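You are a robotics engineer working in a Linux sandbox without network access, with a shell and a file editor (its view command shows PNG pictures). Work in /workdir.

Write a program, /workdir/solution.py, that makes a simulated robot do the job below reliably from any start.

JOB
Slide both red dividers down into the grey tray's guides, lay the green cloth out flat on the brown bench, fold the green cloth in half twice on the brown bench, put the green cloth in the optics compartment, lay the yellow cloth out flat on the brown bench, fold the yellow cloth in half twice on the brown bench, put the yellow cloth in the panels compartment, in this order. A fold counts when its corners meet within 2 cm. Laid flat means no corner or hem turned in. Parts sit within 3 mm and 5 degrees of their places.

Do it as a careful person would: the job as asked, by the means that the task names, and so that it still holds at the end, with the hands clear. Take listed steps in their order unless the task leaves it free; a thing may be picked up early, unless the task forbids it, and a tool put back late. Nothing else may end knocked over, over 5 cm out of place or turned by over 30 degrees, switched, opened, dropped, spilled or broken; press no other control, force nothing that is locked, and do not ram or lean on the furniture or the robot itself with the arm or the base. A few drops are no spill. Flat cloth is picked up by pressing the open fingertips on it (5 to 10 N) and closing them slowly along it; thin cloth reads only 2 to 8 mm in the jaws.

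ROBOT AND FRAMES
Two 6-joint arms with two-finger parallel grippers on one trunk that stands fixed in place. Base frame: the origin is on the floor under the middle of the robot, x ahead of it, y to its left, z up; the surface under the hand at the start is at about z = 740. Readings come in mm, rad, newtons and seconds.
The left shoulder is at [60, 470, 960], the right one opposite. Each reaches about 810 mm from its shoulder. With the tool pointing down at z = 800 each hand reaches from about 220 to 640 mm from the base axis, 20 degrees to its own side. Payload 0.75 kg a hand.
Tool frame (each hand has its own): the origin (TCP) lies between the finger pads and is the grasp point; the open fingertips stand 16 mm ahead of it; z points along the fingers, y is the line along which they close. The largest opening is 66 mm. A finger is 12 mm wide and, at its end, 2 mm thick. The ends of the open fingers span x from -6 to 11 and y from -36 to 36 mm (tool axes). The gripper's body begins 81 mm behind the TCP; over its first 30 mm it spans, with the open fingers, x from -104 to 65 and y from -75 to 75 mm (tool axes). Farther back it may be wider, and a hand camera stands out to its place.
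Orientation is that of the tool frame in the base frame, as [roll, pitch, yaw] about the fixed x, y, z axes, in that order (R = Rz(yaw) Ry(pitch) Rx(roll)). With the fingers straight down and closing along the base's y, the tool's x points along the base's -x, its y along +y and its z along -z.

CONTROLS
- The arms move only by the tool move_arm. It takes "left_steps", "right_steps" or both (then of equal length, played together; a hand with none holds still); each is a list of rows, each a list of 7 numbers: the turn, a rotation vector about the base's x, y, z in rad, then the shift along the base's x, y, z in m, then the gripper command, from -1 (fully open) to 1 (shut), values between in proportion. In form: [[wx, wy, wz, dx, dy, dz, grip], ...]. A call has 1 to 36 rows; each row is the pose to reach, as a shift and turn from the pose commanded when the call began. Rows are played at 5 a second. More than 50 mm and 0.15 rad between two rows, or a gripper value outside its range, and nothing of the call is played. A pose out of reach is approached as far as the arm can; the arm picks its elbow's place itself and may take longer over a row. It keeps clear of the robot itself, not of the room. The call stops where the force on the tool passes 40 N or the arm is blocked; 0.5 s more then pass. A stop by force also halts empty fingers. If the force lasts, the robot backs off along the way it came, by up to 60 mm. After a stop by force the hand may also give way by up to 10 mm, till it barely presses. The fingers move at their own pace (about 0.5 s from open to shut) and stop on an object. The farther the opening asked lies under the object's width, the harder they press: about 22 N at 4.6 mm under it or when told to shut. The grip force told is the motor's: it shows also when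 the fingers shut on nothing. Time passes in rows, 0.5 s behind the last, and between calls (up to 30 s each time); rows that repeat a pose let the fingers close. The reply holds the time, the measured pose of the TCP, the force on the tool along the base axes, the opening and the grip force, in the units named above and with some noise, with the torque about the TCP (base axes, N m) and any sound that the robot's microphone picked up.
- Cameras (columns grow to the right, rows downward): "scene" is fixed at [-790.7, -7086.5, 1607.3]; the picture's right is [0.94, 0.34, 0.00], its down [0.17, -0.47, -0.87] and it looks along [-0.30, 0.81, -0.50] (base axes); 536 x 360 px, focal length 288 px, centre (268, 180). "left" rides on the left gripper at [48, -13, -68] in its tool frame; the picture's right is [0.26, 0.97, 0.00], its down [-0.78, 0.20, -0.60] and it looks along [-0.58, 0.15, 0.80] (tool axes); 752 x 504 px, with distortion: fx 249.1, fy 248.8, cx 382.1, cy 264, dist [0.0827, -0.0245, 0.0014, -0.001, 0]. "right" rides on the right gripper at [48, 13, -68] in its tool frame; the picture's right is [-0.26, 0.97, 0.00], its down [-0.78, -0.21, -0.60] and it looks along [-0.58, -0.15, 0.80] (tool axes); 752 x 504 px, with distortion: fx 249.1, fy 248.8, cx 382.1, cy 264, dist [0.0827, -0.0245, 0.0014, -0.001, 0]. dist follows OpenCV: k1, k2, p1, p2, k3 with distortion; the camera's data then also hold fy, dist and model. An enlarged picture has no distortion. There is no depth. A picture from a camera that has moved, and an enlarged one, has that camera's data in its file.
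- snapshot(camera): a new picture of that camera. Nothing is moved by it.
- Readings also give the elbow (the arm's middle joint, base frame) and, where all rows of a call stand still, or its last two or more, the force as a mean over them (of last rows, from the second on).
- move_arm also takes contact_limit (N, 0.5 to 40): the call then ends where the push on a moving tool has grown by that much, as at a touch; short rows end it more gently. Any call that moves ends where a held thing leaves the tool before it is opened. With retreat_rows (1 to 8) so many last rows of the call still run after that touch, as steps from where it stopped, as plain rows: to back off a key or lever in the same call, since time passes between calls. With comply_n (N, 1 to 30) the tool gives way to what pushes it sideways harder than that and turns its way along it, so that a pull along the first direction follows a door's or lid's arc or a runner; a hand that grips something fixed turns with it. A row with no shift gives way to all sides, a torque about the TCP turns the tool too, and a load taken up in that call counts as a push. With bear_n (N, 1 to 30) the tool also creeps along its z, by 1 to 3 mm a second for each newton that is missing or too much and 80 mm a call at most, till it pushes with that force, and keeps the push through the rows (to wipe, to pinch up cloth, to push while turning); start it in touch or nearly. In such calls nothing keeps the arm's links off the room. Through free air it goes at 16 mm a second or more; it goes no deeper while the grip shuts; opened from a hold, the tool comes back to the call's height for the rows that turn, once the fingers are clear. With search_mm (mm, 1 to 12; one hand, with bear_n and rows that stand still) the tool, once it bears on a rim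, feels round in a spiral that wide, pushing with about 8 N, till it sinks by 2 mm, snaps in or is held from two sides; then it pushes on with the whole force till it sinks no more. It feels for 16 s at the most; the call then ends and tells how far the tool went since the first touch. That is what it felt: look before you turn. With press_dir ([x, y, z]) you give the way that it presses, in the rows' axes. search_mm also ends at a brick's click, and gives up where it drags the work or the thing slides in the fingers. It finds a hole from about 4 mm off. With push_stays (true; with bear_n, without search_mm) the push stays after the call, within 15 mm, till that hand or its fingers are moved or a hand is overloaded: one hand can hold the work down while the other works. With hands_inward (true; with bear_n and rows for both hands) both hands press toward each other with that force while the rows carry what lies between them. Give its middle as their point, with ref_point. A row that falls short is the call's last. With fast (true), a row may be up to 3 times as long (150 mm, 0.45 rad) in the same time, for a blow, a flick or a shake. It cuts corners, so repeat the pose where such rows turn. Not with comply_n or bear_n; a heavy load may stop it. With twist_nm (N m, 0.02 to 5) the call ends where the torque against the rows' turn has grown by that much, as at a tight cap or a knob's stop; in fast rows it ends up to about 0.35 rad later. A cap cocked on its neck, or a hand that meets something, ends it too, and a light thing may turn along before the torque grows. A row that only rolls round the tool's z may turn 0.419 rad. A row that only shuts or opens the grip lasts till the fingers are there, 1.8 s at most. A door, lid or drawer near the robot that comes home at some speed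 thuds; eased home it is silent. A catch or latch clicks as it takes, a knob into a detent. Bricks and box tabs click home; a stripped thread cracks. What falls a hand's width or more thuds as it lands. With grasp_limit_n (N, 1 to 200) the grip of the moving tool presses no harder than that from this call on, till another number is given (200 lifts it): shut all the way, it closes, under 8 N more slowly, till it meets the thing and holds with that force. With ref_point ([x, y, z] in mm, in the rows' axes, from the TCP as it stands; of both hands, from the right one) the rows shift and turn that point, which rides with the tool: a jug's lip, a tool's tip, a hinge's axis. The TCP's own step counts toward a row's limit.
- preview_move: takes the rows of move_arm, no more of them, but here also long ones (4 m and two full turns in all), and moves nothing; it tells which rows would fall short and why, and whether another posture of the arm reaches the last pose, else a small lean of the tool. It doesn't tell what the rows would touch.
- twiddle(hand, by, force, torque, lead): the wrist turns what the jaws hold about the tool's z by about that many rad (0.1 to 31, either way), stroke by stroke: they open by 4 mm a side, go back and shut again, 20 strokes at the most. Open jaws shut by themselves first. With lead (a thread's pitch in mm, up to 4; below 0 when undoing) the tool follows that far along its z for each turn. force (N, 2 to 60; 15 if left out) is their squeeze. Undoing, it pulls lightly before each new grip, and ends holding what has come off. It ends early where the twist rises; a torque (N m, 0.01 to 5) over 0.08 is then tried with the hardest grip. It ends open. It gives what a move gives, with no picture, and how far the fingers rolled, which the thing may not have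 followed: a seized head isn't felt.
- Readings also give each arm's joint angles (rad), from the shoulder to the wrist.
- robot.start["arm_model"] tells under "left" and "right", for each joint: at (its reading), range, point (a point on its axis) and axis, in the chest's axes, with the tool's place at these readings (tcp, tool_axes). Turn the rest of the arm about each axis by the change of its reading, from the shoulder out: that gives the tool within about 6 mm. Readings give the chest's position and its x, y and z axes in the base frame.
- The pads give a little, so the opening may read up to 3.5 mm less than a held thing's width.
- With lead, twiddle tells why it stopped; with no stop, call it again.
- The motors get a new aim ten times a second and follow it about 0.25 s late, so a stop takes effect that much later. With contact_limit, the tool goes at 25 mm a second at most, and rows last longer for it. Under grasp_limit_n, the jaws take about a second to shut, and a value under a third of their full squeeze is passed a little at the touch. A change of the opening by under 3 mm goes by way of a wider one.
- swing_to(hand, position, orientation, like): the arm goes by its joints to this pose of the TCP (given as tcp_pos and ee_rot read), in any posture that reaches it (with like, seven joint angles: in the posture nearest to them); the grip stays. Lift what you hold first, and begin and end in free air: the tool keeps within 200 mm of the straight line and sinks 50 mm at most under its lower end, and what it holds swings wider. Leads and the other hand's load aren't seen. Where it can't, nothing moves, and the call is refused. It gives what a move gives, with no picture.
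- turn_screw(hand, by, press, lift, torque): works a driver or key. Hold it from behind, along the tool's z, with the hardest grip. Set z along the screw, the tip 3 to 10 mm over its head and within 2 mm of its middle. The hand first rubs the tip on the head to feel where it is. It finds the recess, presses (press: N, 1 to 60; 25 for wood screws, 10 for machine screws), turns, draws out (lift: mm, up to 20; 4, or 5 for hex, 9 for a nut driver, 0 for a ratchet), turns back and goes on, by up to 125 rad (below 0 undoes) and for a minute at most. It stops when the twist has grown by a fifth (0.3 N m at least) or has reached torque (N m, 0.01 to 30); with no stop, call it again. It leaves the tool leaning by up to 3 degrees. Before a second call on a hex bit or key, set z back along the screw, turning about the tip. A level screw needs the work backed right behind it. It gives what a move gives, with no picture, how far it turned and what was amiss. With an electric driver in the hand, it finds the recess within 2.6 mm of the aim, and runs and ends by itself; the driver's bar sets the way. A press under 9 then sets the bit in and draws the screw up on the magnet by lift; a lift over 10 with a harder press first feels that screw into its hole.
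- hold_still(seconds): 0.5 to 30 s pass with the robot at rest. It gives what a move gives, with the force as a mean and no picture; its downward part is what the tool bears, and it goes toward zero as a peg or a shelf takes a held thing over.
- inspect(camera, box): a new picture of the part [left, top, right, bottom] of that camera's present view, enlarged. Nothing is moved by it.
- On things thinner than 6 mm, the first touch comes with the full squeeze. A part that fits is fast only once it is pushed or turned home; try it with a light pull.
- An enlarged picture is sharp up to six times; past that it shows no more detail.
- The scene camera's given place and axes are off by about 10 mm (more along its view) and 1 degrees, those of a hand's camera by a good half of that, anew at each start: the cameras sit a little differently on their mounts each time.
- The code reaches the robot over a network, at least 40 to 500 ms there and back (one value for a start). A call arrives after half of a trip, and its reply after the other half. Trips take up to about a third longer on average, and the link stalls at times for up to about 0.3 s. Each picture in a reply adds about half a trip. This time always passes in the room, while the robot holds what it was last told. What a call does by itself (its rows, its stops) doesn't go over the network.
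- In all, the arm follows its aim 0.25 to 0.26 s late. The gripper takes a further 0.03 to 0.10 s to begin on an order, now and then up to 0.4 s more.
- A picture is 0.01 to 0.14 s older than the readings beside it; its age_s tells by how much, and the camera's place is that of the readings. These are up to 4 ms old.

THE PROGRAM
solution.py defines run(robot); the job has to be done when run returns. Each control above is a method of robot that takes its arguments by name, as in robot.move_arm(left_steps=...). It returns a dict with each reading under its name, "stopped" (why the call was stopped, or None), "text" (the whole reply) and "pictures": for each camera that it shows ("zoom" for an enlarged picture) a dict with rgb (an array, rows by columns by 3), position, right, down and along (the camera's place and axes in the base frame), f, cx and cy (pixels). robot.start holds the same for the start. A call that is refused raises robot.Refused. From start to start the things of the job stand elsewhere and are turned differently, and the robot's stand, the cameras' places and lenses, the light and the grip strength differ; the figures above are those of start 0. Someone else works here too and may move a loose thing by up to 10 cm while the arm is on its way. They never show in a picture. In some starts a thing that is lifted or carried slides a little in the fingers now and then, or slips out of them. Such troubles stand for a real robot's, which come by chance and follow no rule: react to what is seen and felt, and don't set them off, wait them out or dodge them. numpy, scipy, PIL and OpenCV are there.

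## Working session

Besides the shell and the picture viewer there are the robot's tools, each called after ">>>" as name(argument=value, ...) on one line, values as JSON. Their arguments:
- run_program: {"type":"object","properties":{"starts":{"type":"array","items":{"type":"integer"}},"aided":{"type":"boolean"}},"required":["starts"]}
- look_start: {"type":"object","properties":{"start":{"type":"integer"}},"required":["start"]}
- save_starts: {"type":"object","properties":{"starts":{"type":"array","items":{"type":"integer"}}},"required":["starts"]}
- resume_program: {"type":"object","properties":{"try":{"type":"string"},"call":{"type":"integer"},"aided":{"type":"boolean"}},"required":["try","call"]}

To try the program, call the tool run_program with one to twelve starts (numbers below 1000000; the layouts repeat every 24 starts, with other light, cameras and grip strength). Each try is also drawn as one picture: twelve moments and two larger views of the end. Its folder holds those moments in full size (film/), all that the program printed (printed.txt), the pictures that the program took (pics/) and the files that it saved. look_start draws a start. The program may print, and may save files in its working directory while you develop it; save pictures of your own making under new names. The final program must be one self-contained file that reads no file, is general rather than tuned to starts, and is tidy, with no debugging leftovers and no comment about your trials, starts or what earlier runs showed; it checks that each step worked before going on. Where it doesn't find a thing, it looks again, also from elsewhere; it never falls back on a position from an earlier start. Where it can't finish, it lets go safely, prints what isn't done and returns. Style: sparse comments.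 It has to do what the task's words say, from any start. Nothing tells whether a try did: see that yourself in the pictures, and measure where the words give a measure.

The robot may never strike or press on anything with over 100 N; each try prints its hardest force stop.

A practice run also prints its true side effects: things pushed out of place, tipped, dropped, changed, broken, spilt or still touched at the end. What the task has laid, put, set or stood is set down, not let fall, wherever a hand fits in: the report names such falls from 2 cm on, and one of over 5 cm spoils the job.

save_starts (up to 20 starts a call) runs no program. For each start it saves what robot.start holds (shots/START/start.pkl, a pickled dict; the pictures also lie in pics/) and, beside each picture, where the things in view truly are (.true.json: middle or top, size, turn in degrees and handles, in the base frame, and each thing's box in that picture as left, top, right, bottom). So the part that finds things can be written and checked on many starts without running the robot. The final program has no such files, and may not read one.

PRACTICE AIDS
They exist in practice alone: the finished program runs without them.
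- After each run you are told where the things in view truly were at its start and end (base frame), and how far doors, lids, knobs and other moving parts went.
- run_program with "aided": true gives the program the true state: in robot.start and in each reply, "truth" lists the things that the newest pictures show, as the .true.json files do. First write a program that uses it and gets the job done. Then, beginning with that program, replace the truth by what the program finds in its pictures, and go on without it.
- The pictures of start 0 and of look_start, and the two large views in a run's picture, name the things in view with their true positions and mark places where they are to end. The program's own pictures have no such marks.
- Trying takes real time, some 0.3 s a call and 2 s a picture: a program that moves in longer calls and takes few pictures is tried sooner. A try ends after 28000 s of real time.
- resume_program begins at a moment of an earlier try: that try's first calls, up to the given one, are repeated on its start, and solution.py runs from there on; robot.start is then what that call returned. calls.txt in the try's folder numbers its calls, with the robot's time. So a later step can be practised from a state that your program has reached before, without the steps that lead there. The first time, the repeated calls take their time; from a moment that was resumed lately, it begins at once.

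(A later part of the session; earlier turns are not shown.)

```bash
cd /workdir && grep -n "\.force" solution.py; sed -n 146,470p solution.py
```

```text
JOINTS = [0, 1, 3, 4, 5, 6]
TIP = vec(3, 0, 16)
# Joint offsets, sag of four joints, shift and tilt of the shoulder, shift and turn of the camera.
ERROR_SPREAD = np.r_[0.03, 0.03, 0.03, 0.07, 0.05, 0.09, [0.006] * 4, 15, 10, 10, 0.015, 0.015,
                     1.0, 1.0, 1.5, [0.007] * 3]

# How far a joint trails its command by friction, sinks under the arm's weight, and gives to 1 N mm.
DEAD_BAND = vec(4.3, 10, 7, 1, 2, 4) / 1000
SAG = vec(0, 7, 5.5, 0, 3, 0) / 1000
GIVE = 4e-6

# Spheres round a hand, from its fingertips: centre and radius.
HAND_SPHERES = np.array([[0, 0, -15, 25], [0, 25, -60, 33], [0, -25, -60, 33], [0, 50, -108, 30], [0, -50, -108, 30],
                         [-75, 0, -112, 35], [-85, 0, -150, 35], [42, 0, -92, 28], [0, 0, -115, 50], [0, 0, -170, 45],
                         [0, 0, -216, 45]], float)
# The robot keeps its hands ahead of its stand, up to this height.
STAND_FRONT, STAND_TOP = 168.0, 900.0


class Arm:
    """One arm's kinematics. Poses are those of the point between the fingertips' ends."""

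    def __init__(self, name, start):
        model, chest = start["arm_model"][name], np.array(start["chest position"])
        self.name = name
        self.side = 1 if name == "left" else -1
        self.at = np.array(model["at"])[JOINTS]
        self.limits = np.array(model["range"])[JOINTS]
        self.axes = unit(np.array(model["axis"])[JOINTS])
        self.points = np.array(model["point"])[JOINTS] + chest
        self.tcp = np.array(model["tcp"]) + chest
        self.shoulder = self.points[1]
        upper = self.points[2] - self.shoulder
        self.links = norm(np.diff([self.shoulder, self.points[2], self.points[4], self.tcp], axis=0))
        self.crank = np.arctan2(norm(upper[:2]), upper[2]) - self.at[1]
        self.errors = np.zeros(len(ERROR_SPREAD))
        self.read(start)
        self.lead, self.aimed = np.zeros(6), self.fine_q
        camera = start["pictures"][name]
        self.told_mount = (self.read_R.T @ (camera["position"] - self.read_p), self.read_R.T @ camera_axes(camera))
        self.mount = self.told_mount
        self.opening, self.push = MAX_OPENING, 0.0

    def read(self, reply):
        self.q = np.array(reply[self.name + "_joint angles"])[JOINTS]
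        self.read_p = np.array(reply[self.name + "_tcp_pos"], float)
        self.read_R = Rotation.from_euler("xyz", reply[self.name + "_ee_rot"]).as_matrix()
        self.fine_q = self.joints(self.read_p, self.read_R)[0]
        self.width = reply[self.name + "_width"]

    def follow(self, picture):
        """Brings the pose up to date from the camera's place in a new picture."""
        self.read_R = camera_axes(picture) @ self.told_mount[1].T
        self.read_p = picture["position"] - self.read_R @ self.told_mount[0]
        self.fine_q = self.joints(self.read_p, self.read_R)[0]

    def posture(self, q):
        """Joint axes, points on them, and the weight's torque about each."""
        R, t, axes, points = np.eye(3), np.zeros(3), [], []
        for axis, point, turn in zip(self.axes, self.points, rot(self.axes * (q - self.at)[:, None])):
            axes.append(R @ axis)
            points.append(R @ point + t)
            t, R = t + R @ (point - turn @ point), R @ turn
        axes, points = np.array(axes), np.array(points)
        masses = (points[[1, 2, 4]] + [points[2], points[4], R @ self.tcp + t]) / 2
        levers = np.array([(masses[first:] - points[j]).sum(0) for j, first in enumerate([0, 0, 1, 1, 2, 2])])
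        return axes, points, (np.cross(levers, -UP) * axes).sum(1) / [300, 300, 300, 100, 100, 100]

    def true_camera(self, posture, p, R, errors):
        """The camera's true pose from its told one; takes stacks of poses as well."""
        axes, points, torque = posture
        offsets = errors[:6] + torque * np.r_[0, errors[6:10], 0]
        p, R = p + R @ errors[15:18], R @ rot(errors[18:21])
        for j in range(5, -1, -1):
            turn = rot(axes[..., j, :] * offsets[..., j, None])
            p, R = points[..., j, :] + apply(turn, p - points[..., j, :]), turn @ R
        tilt = rot(np.r_[errors[13:15], 0])
        return self.shoulder + apply(tilt, p - self.shoulder) + errors[10:13], tilt @ R

    def true_pose(self, q, p, R):
        p, R = self.true_camera(self.posture(q), p + R @ self.told_mount[0], R @ self.told_mount[1], self.errors)
        R = R @ self.mount[1].T
        return p + R @ (TIP - self.mount[0]), R

    @property
    def pose(self):
        return self.true_pose(self.q, self.read_p, self.read_R)

    @property
    def tip(self):
        return self.pose[0]

    def joints(self, tcp, R):
        """Joint angles for a pose as read, and the reach left over."""
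        upper, fore, hand = self.links
        w = tcp - hand * R[:, 2] - self.shoulder
        spare = upper + fore - norm(w)
        d = np.clip(norm(w), 50, upper + fore - 1e-3)
        line, swing = np.arctan2(norm(w[:2]), w[2]), heading(w)
        lift = line - np.arccos((upper ** 2 + d ** 2 - fore ** 2) / (2 * upper * d)) - self.crank
        slope = line + np.arccos((fore ** 2 + d ** 2 - upper ** 2) / (2 * fore * d))
        along = np.r_[np.sin(slope) * direction(swing), np.cos(slope)]
        level = np.r_[across(direction(swing)), 0]
        hinge = unit(np.cross(along, R[:, 2]))
        roll = np.arctan2(np.cross(level, hinge) @ along, level @ hinge)
        spin = np.arctan2(np.cross(hinge, R[:, 1]) @ R[:, 2], hinge @ R[:, 1])
        pitch = np.arccos(np.clip(along @ R[:, 2], -1, 1))
        return vec(swing, lift, slope - lift, roll, pitch, spin) * [-self.side, 1, 1, -self.side, 1, -self.side], spare

    def reading_for(self, tip, R, rounds=2):
        """The pose to read when the fingertips truly are at this one."""
        read_p, read_R = tip - R @ TIP, R
        for _ in range(rounds):
            true_p, true_R = self.true_pose(self.joints(read_p, read_R)[0], read_p, read_R)
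            turn = R @ true_R.T
            read_p, read_R = tip + turn @ (read_p - true_p), turn @ read_R
        return read_p, read_R

    def commands(self, rows):
        """The present command, then those under which the soft joints follow these poses and push down."""
        self.lead = np.clip(self.lead + self.aimed - self.fine_q, -DEAD_BAND, DEAD_BAND)
        self.aimed, aims = self.fine_q, []
        for p, R, _, push in [(self.read_p, self.read_R, self.opening, self.push)] + rows:
            q = self.joints(p, R)[0]
            self.lead = np.clip(self.lead + 6 * (q - self.aimed), -DEAD_BAND, DEAD_BAND)
            self.aimed = q
            axes, points, torque = self.posture(q)
            levers = np.cross(axes, p + R @ TIP - points)[:, 2]
            turns = axes * (self.lead - SAG * torque - GIVE * push * levers)[:, None]
            aims.append((p + np.cross(turns, p - points).sum(0), rot(turns.sum(0)) @ R))
        return aims

    def arrived(self, origin, stopped):
        """A joint that has moved far trails by its dead band, wherever it came to rest."""
        slid = np.clip(np.abs(self.fine_q - origin) / (5 * DEAD_BAND), 0, 1)
        self.aimed = self.aimed + slid * (self.fine_q - self.aimed)
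        if stopped:
            self.lead, self.aimed, self.push = np.zeros(6), self.fine_q, 0.0

    def ease(self, tip, R, exact=False):
        """How well a pose can be taken: below 0 it can't, from 1 on with room to spare."""
        q, spare = self.joints(*(self.reading_for(tip, R, 1) if exact else (tip - R @ TIP, R)))
        room = np.minimum(q - self.limits[:, 0], self.limits[:, 1] - q).min()
        return min((spare - (6 if exact else 14)) / 20, (room - 0.15) / 0.3, (q[4] - 0.25) / 0.3,
                   (1.5 - abs(q[3])) / 0.5, stand_gap(tip, R) / 20)

    def within_reach(self, p, R):
        q, spare = self.joints(p, R)
        return spare > -2 and (q > self.limits[:, 0]).all() and (q < self.limits[:, 1]).all()

    def spheres(self, tip, R):
        """Spheres round the hand and the forearm."""
        elbow, wrist = self.posture(self.joints(tip - R @ TIP, R)[0])[1][[2, 4]]
        return np.vstack([hand_spheres(tip, R), np.c_[np.linspace(wrist, elbow, 6)[1:], np.full(5, 45)]])

    def bearing(self, point):
        return heading(point[:2] - self.shoulder[:2])

    def reaching(self, tip, yaw, max_lean=0.65, wanted=0.6, lean=(0.0, 0.0), outward=None):
        """The orientation nearest to the one asked in which the point is reached, or None."""
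        outward = direction(self.bearing(tip)) if outward is None else outward
        best, found = 0.0, None
        for extra in sorted(np.arange(-0.3, max_lean + 0.01, 0.05), key=abs):
            total = np.array(lean) + extra * outward
            if norm(total) <= max_lean + 0.01:
                R = tool_rotation(yaw, total)
                ease = self.ease(tip, R)
                if ease >= wanted:
                    return R
                if ease > best:
                    best, found = ease, R
        return found

    def between(self, start, end, share):
        """Poses on the way, turning so that the wrist doesn't pass its limit."""
        states = []
        for p, R in (start, end):
            yaw, lean = yaw_and_lean(R)
            bearing = self.bearing(p - R[:, 2] * self.links[2])
            states.append(np.r_[p, bearing + wrap(yaw - bearing), lean])
        return [(s[:3], tool_rotation(s[3], s[4:])) for s in states[0] + np.outer(share, states[1] - states[0])]


def camera_axes(picture):
    return orthonormal(np.stack([picture["right"], picture["down"], picture["along"]], 1))


def control_rows(poses, openings, fast):
    """The robot's rows from the first pose through the others, none longer than it allows."""
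    (p0, R0), (p, R), rows = poses[0], poses[0], []
    for (next_p, next_R), opening in zip(poses[1:], openings):
        shift, turn = next_p - p, rotvec(next_R @ R.T)
        share = 1 / max(1, max(norm(shift) / 49.5, norm(turn) / 0.148) / (3 if fast else 1))
        p, R = p + share * shift, rot(share * turn) @ R
        rows.append(np.r_[rotvec(R @ R0.T), (p - p0) / 1000, np.clip(1 - 2 * opening / MAX_OPENING, -1, 1)].tolist())
    return rows


def hand_spheres(tip, R):
    return np.c_[tip + HAND_SPHERES[:, :3] @ R.T, HAND_SPHERES[:, 3]]


def spheres_gap(a, b):
    return (norm(a[:, None, :3] - b[:, :3]) - a[:, 3, None] - b[:, 3]).min()


def hands_gap(pose, other):
    return spheres_gap(hand_spheres(*pose[:2]), hand_spheres(*other[:2]))


def stand_gap(tip, R):
    x, _, z, radius = hand_spheres(tip, R)[:-1].T
    return (np.maximum(x - STAND_FRONT, z - STAND_TOP) - radius).min()


class Motion:
    """Moves the hands, in true coordinates."""

    def __init__(self, robot):
        self.robot = robot
        self.left, self.right = self.arms = [Arm(name, robot.start) for name in ("left", "right")]
        self.time, self.stopped = 0.0, None

    def other(self, arm):
        return self.left if arm is self.right else self.right

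    def note(self, reply):
        self.time, self.stopped = reply["time_s"], reply["stopped"]
        for arm in self.arms:
            arm.read(reply)

    def play(self, tracks, **options):
        """Plays, for each arm, rows of (position, orientation, opening, push) in its readings' terms.

        Cloth that shifts in the fingers can end a call as if it had left them; the rows then go on.
        """
        for _ in range(5):
            if self.send(tracks, **options) or "left the tool" not in self.stopped:
                break
            done = np.argmin(np.sum([[norm(row[0] - arm.read_p) + abs(row[2] - arm.width) for row in track]
                                     for arm, track in tracks.items()], 0))
            tracks = {arm: track[done:] for arm, track in tracks.items()}
        return not self.stopped

    def send(self, tracks, **options):
        origins = {arm: arm.fine_q for arm in tracks}
        aims = {arm: arm.commands(track) for arm, track in tracks.items()}
        for first in range(0, max(map(len, tracks.values())), 36):
            parts = {arm: track[first:first + 36] for arm, track in tracks.items()}
            steps = {arm.name + "_steps": control_rows(aims[arm][first:first + 37],
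                                                       [row[2] for row in part], options.get("fast"))
                     for arm, part in parts.items()}
            try:
                reply = self.robot.move_arm(**steps, **options)
            except self.robot.Refused as refusal:
                raise Failure(str(refusal)) from refusal
            self.note(reply)
            for arm, part in parts.items():
                goal, _, arm.opening, arm.push = part[-1]
                if "out of reach" in reply["text"] and norm(arm.read_p - goal) > 20:
                    self.stopped = self.stopped or "fell short"
            if self.stopped:
                break
        for arm in tracks:
            arm.arrived(origins[arm], self.stopped)
        return not self.stopped

    def move(self, paths, step=35.0, turn=0.125, rest=0, push=0.0, **options):
        """Takes each arm along its waypoints (tip, R) or (tip, R, opening), all in time; rests with a push."""
        legs = max(map(len, paths.values()))
        last = {arm: (*arm.pose, arm.opening) for arm in paths}
        tracks = {arm: [] for arm in paths}
        least_gap = min(8, hands_gap(self.left.pose, self.right.pose) - 2)
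        for leg in range(legs):
            goals = {arm: (*path[min(leg, len(path) - 1)], last[arm][2])[:3] for arm, path in paths.items()}
            count = 1
            while True:
                rows, need, ways = {}, 0.0, {arm: [arm.pose] * count for arm in self.arms}
                share = np.arange(1, count + 1) / count
                for arm, goal in goals.items():
                    ways[arm] = arm.between(last[arm][:2], goal[:2], share)
                    poses = [arm.reading_for(*pose) for pose in ways[arm]]
                    rows[arm] = [(*pose, last[arm][2] + s * (goal[2] - last[arm][2]), 0.0)
                                 for pose, s in zip(poses, share)]
                    chain = (tracks[arm][-1:] or [(arm.read_p, arm.read_R)]) + poses
                    for a, b in zip(chain, chain[1:]):
                        need = max(need, norm(b[0] - a[0]) / step, norm(rotvec(b[1] @ a[1].T)) / turn)
                if need <= 1.03:
                    break
                if count > 150:
                    raise Failure(f"no smooth way for the {' and '.join(arm.name for arm in paths)} arm")
                count = max(count + 1, min(int(count * need), 4 * count + 8))
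            if min(map(hands_gap, *ways.values())) < least_gap:
                raise Failure("the hands would meet")
            for arm in paths:
                if not all(arm.within_reach(*row[:2]) for row in rows[arm][min(2, count - 1):]):
                    raise Failure(f"the way is out of the {arm.name} arm's reach")
                tracks[arm] += rows[arm]
            last = goals
        return self.play({arm: track + [(*track[-1][:3], push)] * rest for arm, track in tracks.items()}, **options)

    def settle(self, goals, within=1.5, tries=3):
        """Corrects what the soft joints leave of the way to these poses; height counts less."""
        for _ in range(tries):
            off = {arm: [goal] for arm, goal in goals.items() if norm((goal[0] - arm.tip) * [1, 1, 0.5]) > within}
            if not off or not self.move(off, rest=1):
                break

    def set_opening(self, openings, rows=1, **options):
        return self.play({arm: [(arm.read_p, arm.read_R, w, arm.push)
                                for w in np.linspace(arm.opening, goal, rows + 1)[1:]]
                          for arm, goal in openings.items()}, **options)


# Silhouette edges of the finger on the tool's +y side, with the jaws shut.
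FINGER_EDGES = np.array([[[17.2, 22.2, -30], [8.1, 1.9, 16]],
                         [[8.1, 0, 16], [-1.8, 0, 16]],
                         [[-1.8, 0, 16], [-22.2, 5.7, -40]]])
FINGER_PARTS = [np.array([[8.1, 0, 16], [8.1, 2, 16], [-1.8, 0, 16], [17.2, 22.2, -30], [17, 5, -30],
                          [-22.2, 5.7, -40], [-20, 25, -40]]),
                np.array([[15, 5, -22], [16, 20, -24], [21, 6, -33], [21, 28, -33], [26, 7, -44], [26, 36, -44],
                          [26, 7, -56], [26, 38, -56], [-22.2, 5.7, -40], [-34, 8, -70], [-30, 40, -70]], float)]
```

```bash
cd /workdir && sed -n 470,850p solution.py
```

```text
def sample(image, pixels):
    x = np.clip(np.rint(pixels[..., 0]), 0, image.shape[1] - 1).astype(int)
    y = np.clip(np.rint(pixels[..., 1]), 0, image.shape[0] - 1).astype(int)
    return image[y, x]


def disc(radius):
    return cv2.getStructuringElement(cv2.MORPH_ELLIPSE, (2 * int(radius) + 1,) * 2)


def grown(mask, radius):
    return cv2.dilate(mask.astype(np.uint8), disc(radius)) > 0


def shrunk(mask, radius):
    return cv2.erode(mask.astype(np.uint8), disc(radius)) > 0


def opened(mask, radius):
    return grown(shrunk(mask, radius), radius)


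def blobs(mask, least=1):
    """The connected parts of a mask, the largest first."""
    count, labels, stats, _ = cv2.connectedComponentsWithStats(mask.astype(np.uint8))
    order = sorted(range(1, count), key=lambda i: -stats[i, cv2.CC_STAT_AREA])
    return [labels == i for i in order[:12] if stats[i, cv2.CC_STAT_AREA] >= least]


def contours(mask, mode=cv2.RETR_LIST):
    return [c[:, 0].astype(float) for c in cv2.findContours(mask.astype(np.uint8), mode, cv2.CHAIN_APPROX_NONE)[0]]


def edge_points(mask, strength, stride):
    """Sub-pixel points on the straighter parts of a mask's outline, and their outward normals."""
    points, normals = [np.zeros((0, 2))], [np.zeros((0, 2))]
    for contour in contours(mask):
        if len(contour) >= 30:
            tangent = np.roll(contour, -4, 0) - np.roll(contour, 4, 0)
            keep = (norm(tangent) > 6.5) & (contour > 5).all(1) & (contour < np.array(mask.shape[::-1]) - 6).all(1)
            points.append(contour[keep][::stride])
            normals.append(across(unit(tangent))[keep][::stride])
    points, normals = np.vstack(points), np.vstack(normals)
    offsets = np.arange(-4, 4.1, 0.5)
    probes = points[:, None] + normals[:, None] * offsets[:, None]
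    drop = np.maximum(-np.diff(map_coordinates(strength, [probes[..., 1], probes[..., 0]], order=1)), 0)
    drop = np.maximum(drop - 0.4 * drop.max(1, keepdims=True), 0) + 1e-9
    return points + normals * (drop @ (offsets[:-1] + 0.25) / drop.sum(1))[:, None], normals


def finger_segments(width):
    near = FINGER_EDGES + [0, width / 2, 0]
    return np.concatenate([near, (near * [1, -1, 1])[:, ::-1]])


class Edges:
    """Edge points as rays in the camera's frame, each with the normal of its edge."""

    def __init__(self, rays, normals):
        self.rays, self.normals = rays, normals

    def misses(self, segments, p, R):
        a, b = (segments[:, 0] - p) @ R, (segments[:, 1] - p) @ R
        planes = unit(np.cross(a, b))
        beside = (self.rays @ np.cross(planes, a).T > 0) & (self.rays @ np.cross(b, planes).T > 0)
        return np.where(beside & (self.normals @ planes.T > 0.85), np.abs(self.rays @ planes.T), np.inf)

    def match(self, segments, p, R, tolerance):
        """The rays that lie near one of the projected segments, and which one each does."""
        misses = self.misses(segments, p, R)
        near = misses.min(1) < tolerance
        return self.rays[near], misses.argmin(1)[near]

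    def without(self, segments, p, R, tolerance):
        far = self.misses(segments, p, R).min(1) >= tolerance
        return Edges(self.rays[far], self.normals[far])


def edge_misses(rays, which, segments, p, R):
    return (rays * (unit(np.cross(segments[:, 0] - p, segments[:, 1] - p)) @ R)[which]).sum(1)


def evened(which, most=10):
    """Weights that keep a long edge from counting for more than a few points."""
    return np.minimum(1, most / np.bincount(which, minlength=1)[which])


def fit_box(box, sights, spread, tolerances, hollow=False):
    """Fits a box to (edges, p, R) sights; spread is that of its shifts and turns in its own axes.

    With hollow, the edges are those of the background, and face into the box.
    """
    def placed(x):
        return box.moved(box.R @ x[:3], box.R @ x[3:])

    x, matches = np.zeros(6), []
    for tolerance in tolerances:
        now, matches = placed(x), []
        for edges, p, R in sights:
            outline = now.outline(p)[:, ::-1 if hollow else 1]
            matches.append((*edges.match(now.corners()[outline], p, R, tolerance), outline, p, R))

        def residuals(y):
            corners = placed(y).corners()
            return np.concatenate([edge_misses(rays, which, corners[outline], p, R)
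                                   for rays, which, outline, p, R in matches])

        x = robust_fit(residuals, x, spread, tolerance / 4, steps=2,
                       weight=np.concatenate([evened(match[1], 6) for match in matches]))
    return placed(x), np.concatenate([np.bincount(match[1], minlength=6) for match in matches])


class View:
    """A hand camera's picture with its true pose."""

    def __init__(self, picture, arm):
        self.arm, self.rgb, self.width = arm, picture["rgb"], arm.width
        self.K = np.array([[picture["f"], 0, picture["cx"]], [0, picture.get("fy", picture["f"]), picture["cy"]],
                           [0, 0, 1.0]])
        self.dist = np.array(picture.get("dist", np.zeros(5)), float)
        self.told = np.array(picture["position"], float), camera_axes(picture)
        self.posture = arm.posture(arm.q)
        self.known_masks = None
        self.place()

    def place(self):
        self.p, self.R = self.arm.true_camera(self.posture, *self.told, self.arm.errors)

    def colours(self):
        """The smoothed picture, its log red/green and green/blue ratios, and its brightness."""
        image = cv2.GaussianBlur(self.rgb.astype(np.float32), (0, 0), 0.9) + 4
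        return image, np.log(image[..., 0] / image[..., 1]), np.log(image[..., 1] / image[..., 2]), image.max(2)

    def rays(self, pixels):
        if not len(pixels):
            return np.zeros((0, 3))
        flat = cv2.undistortPointsIter(np.array(pixels, float).reshape(-1, 1, 2), self.K, self.dist, None, None,
                                       (3, 30, 1e-6))[:, 0]
        return unit(np.c_[flat, np.ones(len(flat))])

    def pixels(self, local):
        depth = np.maximum(local[..., 2], 1e-3)
        x, y = local[..., 0] / depth, local[..., 1] / depth
        r = np.minimum(x * x + y * y, 3.6)
        k1, k2, p1, p2, k3 = self.dist
        bent = np.stack([x * k + 2 * p1 * x * y + p2 * (r + 2 * x * x),
                         y * k + p1 * (r + 2 * y * y) + 2 * p2 * x * y], -1)
        return bent * np.diag(self.K)[:2] + self.K[:2, 2]

    def project(self, points):
        return self.pixels((points - self.p) @ self.R)

    def shows(self, pixels, margin=2):
        return ((pixels >= margin) & (pixels <= np.array(self.rgb.shape[1::-1]) - 1 - margin)).all(-1)

    def on_plane(self, pixels, height=0.0):
        rays = self.rays(pixels) @ self.R.T
        return self.p + rays * ((BENCH_Z + height - self.p[2]) / np.minimum(rays[:, 2], -1e-3))[:, None]

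    def fingers(self, margin=3):
        mask = np.zeros(self.rgb.shape[:2], np.uint8)
        p, R = self.arm.mount
        for side in (1, -1):
            for part in FINGER_PARTS:
                local = ((part + [0, self.width / 2, 0]) * [1, side, 1] - p) @ R
                local[:, 2] = np.maximum(local[:, 2], 3)
                hull = cv2.convexHull((local[:, :2] / local[:, 2:]).astype(np.float32))[:, 0]
                rim = np.linspace(hull, np.roll(hull, -1, 0), 12, axis=1).reshape(-1, 2)
                cv2.fillPoly(mask, [np.rint(self.pixels(np.c_[rim, np.ones(len(rim))])).astype(np.int32)], 1)
        return grown(mask, margin)

    def masks(self):
        """Where the picture shows each of the things, told by colour."""
        if self.known_masks:
            return self.known_masks
        _, u, v, value = self.colours()
        free = ~self.fingers(1)
        wood = (u > 0.07) & (u < 0.5) & (v > 0.09) & (v - 1.6 * u < 0.22) & (value > 45) & free
        masks = {"wood": wood,
                 "red": (u > 0.36) & (v < np.minimum(0.6 * u, u - 0.25)) & (value > 35),
                 "green": (u < -0.12) & (v > 0.08) & (value > 25),
                 "yellow": (v - 1.6 * u > 0.27) & (u > -0.08) & (v > 0.35) & (value > 50)}
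        masks = {name: opened(mask, 1) for name, mask in masks.items()}
        masks["grey"] = (np.abs(u) < 0.2) & (u < 0.1) & (v < 0.15) & free
        self.known_masks = masks
        return masks

    def edges(self, points, normals):
        rays = self.rays(points)
        planes = unit(np.cross(rays, self.rays(points + across(normals)) - rays))
        return Edges(rays, planes * np.sign(((self.rays(points + normals) - rays) * planes).sum(1))[:, None])

    def wood_edges(self):
        image, masks = self.colours()[0], self.masks()
        points, normals = edge_points(masks["wood"], image[..., 0] - image[..., 2], 4)
        outside = points + 4 * normals
        keep = sample(masks["grey"], outside) & ~sample(self.fingers(5), outside)
        return self.edges(points[keep], normals[keep])


class Plan:
    """A grid over the bench, seen from above."""

    def __init__(self, centre, reach, cell):
        self.cell = cell
        self.origin = np.array(centre[:2], float) - reach
        x, y = (np.arange(int(n)) * cell for n in np.broadcast_to(reach, 2) * 2 / cell + 1)
        self.xy = self.origin + np.stack(np.meshgrid(x, y), -1)

    def lookup(self, view, height=0.0):
        """A function that lays a picture's mask onto the grid at this height."""
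        pixels = view.project(raised(self.xy, height))
        inside = view.shows(pixels)
        return lambda mask: sample(mask, pixels) & inside

    def world(self, cells):
        return self.origin + np.asarray(cells) * self.cell

    def cells(self, xy):
        return (np.asarray(xy)[..., :2] - self.origin) / self.cell


def rectangle(xy):
    """Centre, heading of the long side and half sizes of the tightest rectangle."""
    centre, size, angle = cv2.minAreaRect(xy.astype(np.float32))
    yaw = np.radians(angle) + (np.pi / 2 if size[1] > size[0] else 0)
    return np.array(centre, float), wrap(yaw, np.pi), np.sort(size)[::-1] / 2


# Tip position (y to the arm's own side), yaw from the arm's bearing toward its side, outward lean.
SURVEY_POSES = [(330, 250, 1050, 0.5, -0.3), (330, 420, 1000, -1.3, -0.1), (480, 330, 900, -1.7, 0.25),
                (560, 200, 900, -0.6, 0.45), (520, 170, 960, 1.3, 0.3), (400, 150, 880, 2.2, 0.0),
                (340, 170, 900, -0.7, 0.0), (430, 300, 980, 1.7, -0.1), (330, 250, 1040, -0.4, -0.25)]


def fit_mount(arm, views):
    """Finds where the camera sits on the hand, from the outline of the open fingers."""
    brightness = np.percentile([view.colours()[3] for view in views], 75, axis=0).astype(np.float32)
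    dark = opened(brightness < 0.55 * np.median(brightness[60:200, 250:500]), 1)
    edges = views[0].edges(*edge_points(dark, -brightness, 1))
    segments = finger_segments(np.median([view.width for view in views]))
    p0, R0 = arm.told_mount

    def mount(x):
        return p0 + x[:3], R0 @ rot(x[3:])

    best = (0, None)
    for depth in (0, -10, 10):
        x = np.r_[R0[:, 2] * depth, 0, 0, 0]
        for tolerance in (0.15, 0.1, 0.06, 0.03, 0.015, 0.007):
            rays, which = edges.match(segments, *mount(x), tolerance)
            x = robust_fit(lambda y: edge_misses(rays, which, segments, *mount(y)), x, [6, 6, 9] + [0.008] * 3,
                           tolerance / 5, weight=evened(which))
        support = np.minimum(np.bincount(edges.match(segments, *mount(x), 0.004)[1], minlength=6), 40)
        if support.sum() > best[0] and (support > 5).sum() >= 5:
            best = support.sum(), x
    if best[1] is None:
        raise Failure(f"the {arm.name} camera doesn't show its fingers")
    arm.mount = mount(best[1])
    arm.errors[15:] = np.r_[R0.T @ best[1][:3], best[1][3:]]


def woodiness(plan, views, height, kinds):
    """From 1 where a cell shows these kinds to -1 where it shows grey; nearer views count more."""
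    wood, grey = np.zeros((2,) + plan.xy.shape[:2])
    for view in views:
        masks, laid = view.masks(), plan.lookup(view, height)
        weight = (300 / norm(raised(plan.xy) - view.p)) ** 4
        wood += weight * laid(np.any([masks[kind] for kind in kinds], axis=0))
        grey += weight * laid(masks["grey"])
    return (wood - grey) / (wood + grey + 1e-9)


class Scene:
    """The bench and the tray, fitted together with both arms' errors."""

    def __init__(self, arms, views):
        self.arms, self.sights = arms, []
        for arm in arms:
            fit_mount(arm, [view for view in views if view.arm is arm])
        self.priors = [np.r_[np.zeros(15), arm.errors[15:]] for arm in arms]
        for view in views:
            view.place()
            self.sights.append((view.arm, view.posture, view.told, view.wood_edges()))
        self.sketch(views)
        self.refine((0.25, 0.18, 0.12, 0.08, 0.05, 0.03, 0.015, 0.008, 0.005))

    def sketch(self, views):
        plan = Plan((550, 0), (600, 1100), 5)
        tops = blobs(opened(woodiness(plan, views, 0, ("wood", "green", "yellow", "red")) > 0, 2), 4000)
        if not tops:
            raise Failure("the bench isn't in sight")
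        centre, yaw, half = rectangle(plan.xy[tops[0]])
        self.bench = Box(raised(centre, -15), rot_z(yaw), np.r_[half, 15])
        self.tray = self.sketch_tray(views)

    def sketch_tray(self, views):
        """The tray-sized patch of the bench that shows most grey, with most wood round it."""
        plan = Plan(self.bench.centre, np.ptp(self.bench.corners(), axis=0)[:2] / 2, 6)
        wood = woodiness(plan, views, TRAY_HALF[2], ("wood",)) * (self.bench.clearance(plan.xy) < -15)
        offsets, best = Plan((0, 0), 246, 6).xy, (-np.inf,)
        for yaw in np.arange(-15, 15) * np.pi / 30:
            gap = Box(np.zeros(3), rot_z(yaw), TRAY_HALF).clearance(offsets)
            score = cv2.filter2D(wood, -1, (gap < 30) - 2.0 * (gap < 0), borderType=cv2.BORDER_CONSTANT)
            if score.max() > best[0]:
                best = score.max(), plan.xy.reshape(-1, 2)[score.argmax()], yaw
        return Box(raised(best[1], TRAY_HALF[2]), rot_z(best[2]), TRAY_HALF)

    def track_tray(self, views, guess=None):
        """Measures the tray anew, as it is loose; tells how far it has moved."""
        sights = [(view.wood_edges().without(self.bench.corners()[self.bench.outline(view.p)], view.p, view.R, 0.015),
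                   view.p, view.R) for view in views]
        tray, support = fit_box(guess or self.tray, sights, [30, 30, 0.01, 1e-4, 1e-4, 0.1],
                                (0.3, 0.2, 0.12, 0.06, 0.03, 0.015, 0.008), hollow=True)
        share = support.sum() / max(sum(len(edges.rays) for edges, _, _ in sights), 1)
        moved = norm(tray.corners() - self.tray.corners()).max()
        doubtful = share < 0.95 or (support >= 4).sum() < 2
        if doubtful and support.sum() > 25 and moved < (14 if share > 0.6 else 25):
            return 0.0
        if (support >= 4).sum() < 2 or share < 0.4:
            raise Failure("the tray isn't where it was")
        self.tray = tray
        return moved

    def refine(self, tolerances):
        size = len(ERROR_SPREAD)
        for tolerance in tolerances:
            groups, weights = [], []
            for arm in self.arms:
                sights = [sight[1:] for sight in self.sights if sight[0] is arm]
                posture = [np.array(part) for part in zip(*(sight[0] for sight in sights))]
                told = [np.array(part) for part in zip(*(sight[1] for sight in sights))]
                rays, pairs, owners = [], [], []
                for i, (p, R) in enumerate(zip(*arm.true_camera(posture, *told, arm.errors))):
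                    outline = np.vstack([self.bench.outline(p), self.tray.outline(p)[:, ::-1] + 8])
                    corners = np.vstack([self.bench.corners(), self.tray.corners()])
                    found, which = sights[i][2].match(corners[outline], p, R, tolerance)
                    rays.append(found)
                    pairs.append(outline[which])
                    owners.append(np.full(len(which), i))
                    weights.append(evened(which, 5))
                groups.append((arm, posture, told, np.vstack(rays), np.vstack(pairs), np.concatenate(owners)))

            def boxes(x):
                bench = self.bench.moved(np.r_[x[:2], 0], UP * x[2])
                bench.half[:2] += x[3:5]
                return bench, self.tray.moved(np.r_[x[5:7], 0], UP * x[7])

            def residuals(x):
                corners, misses = np.vstack([box.corners() for box in boxes(x[2 * size:])]), []
                for errors, (arm, posture, told, rays, pairs, owners) in zip(np.split(x[:2 * size], 2), groups):
                    p, R = arm.true_camera(posture, *told, errors)
                    planes = unit(np.cross(corners[pairs[:, 0]] - p[owners], corners[pairs[:, 1]] - p[owners]))
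                    misses.append((apply(R[owners], rays) * planes).sum(1))
                return np.concatenate(misses)

            x = robust_fit(residuals, np.r_[self.arms[0].errors, self.arms[1].errors, np.zeros(8)],
                           np.r_[ERROR_SPREAD, ERROR_SPREAD, 80, 80, 0.2, 80, 80, 80, 80, 0.2], tolerance / 4,
                           np.r_[self.priors[0], self.priors[1], np.zeros(8)], np.concatenate(weights), steps=2)
            self.misfit = np.median(np.abs(residuals(x)))
            self.support = sum(len(group[3]) for group in groups) / sum(len(sight[3].rays) for sight in self.sights)
            self.bench, self.tray = boxes(x[2 * size:])
            self.arms[0].errors, self.arms[1].errors = np.split(x[:2 * size], 2)


TRAVEL_HEIGHT = 110.0
OVERVIEWS = (0, 4, 7, 8)


def survey_pose(arm, x, y, z, yaw, lean):
    tip = vec(x, y * arm.side, z)
    bearing = arm.bearing(tip)
    return tip, tool_rotation(bearing + arm.side * yaw, lean * direction(bearing))


def compartments(tray):
    """The middles of the two large compartments, the nearer one first."""
    return tray.centre[:2] + np.outer([-1, 1], tray.R[:2, 0]) * np.sign(tray.R[0, 0]) * COMPARTMENT_OFFSET
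```

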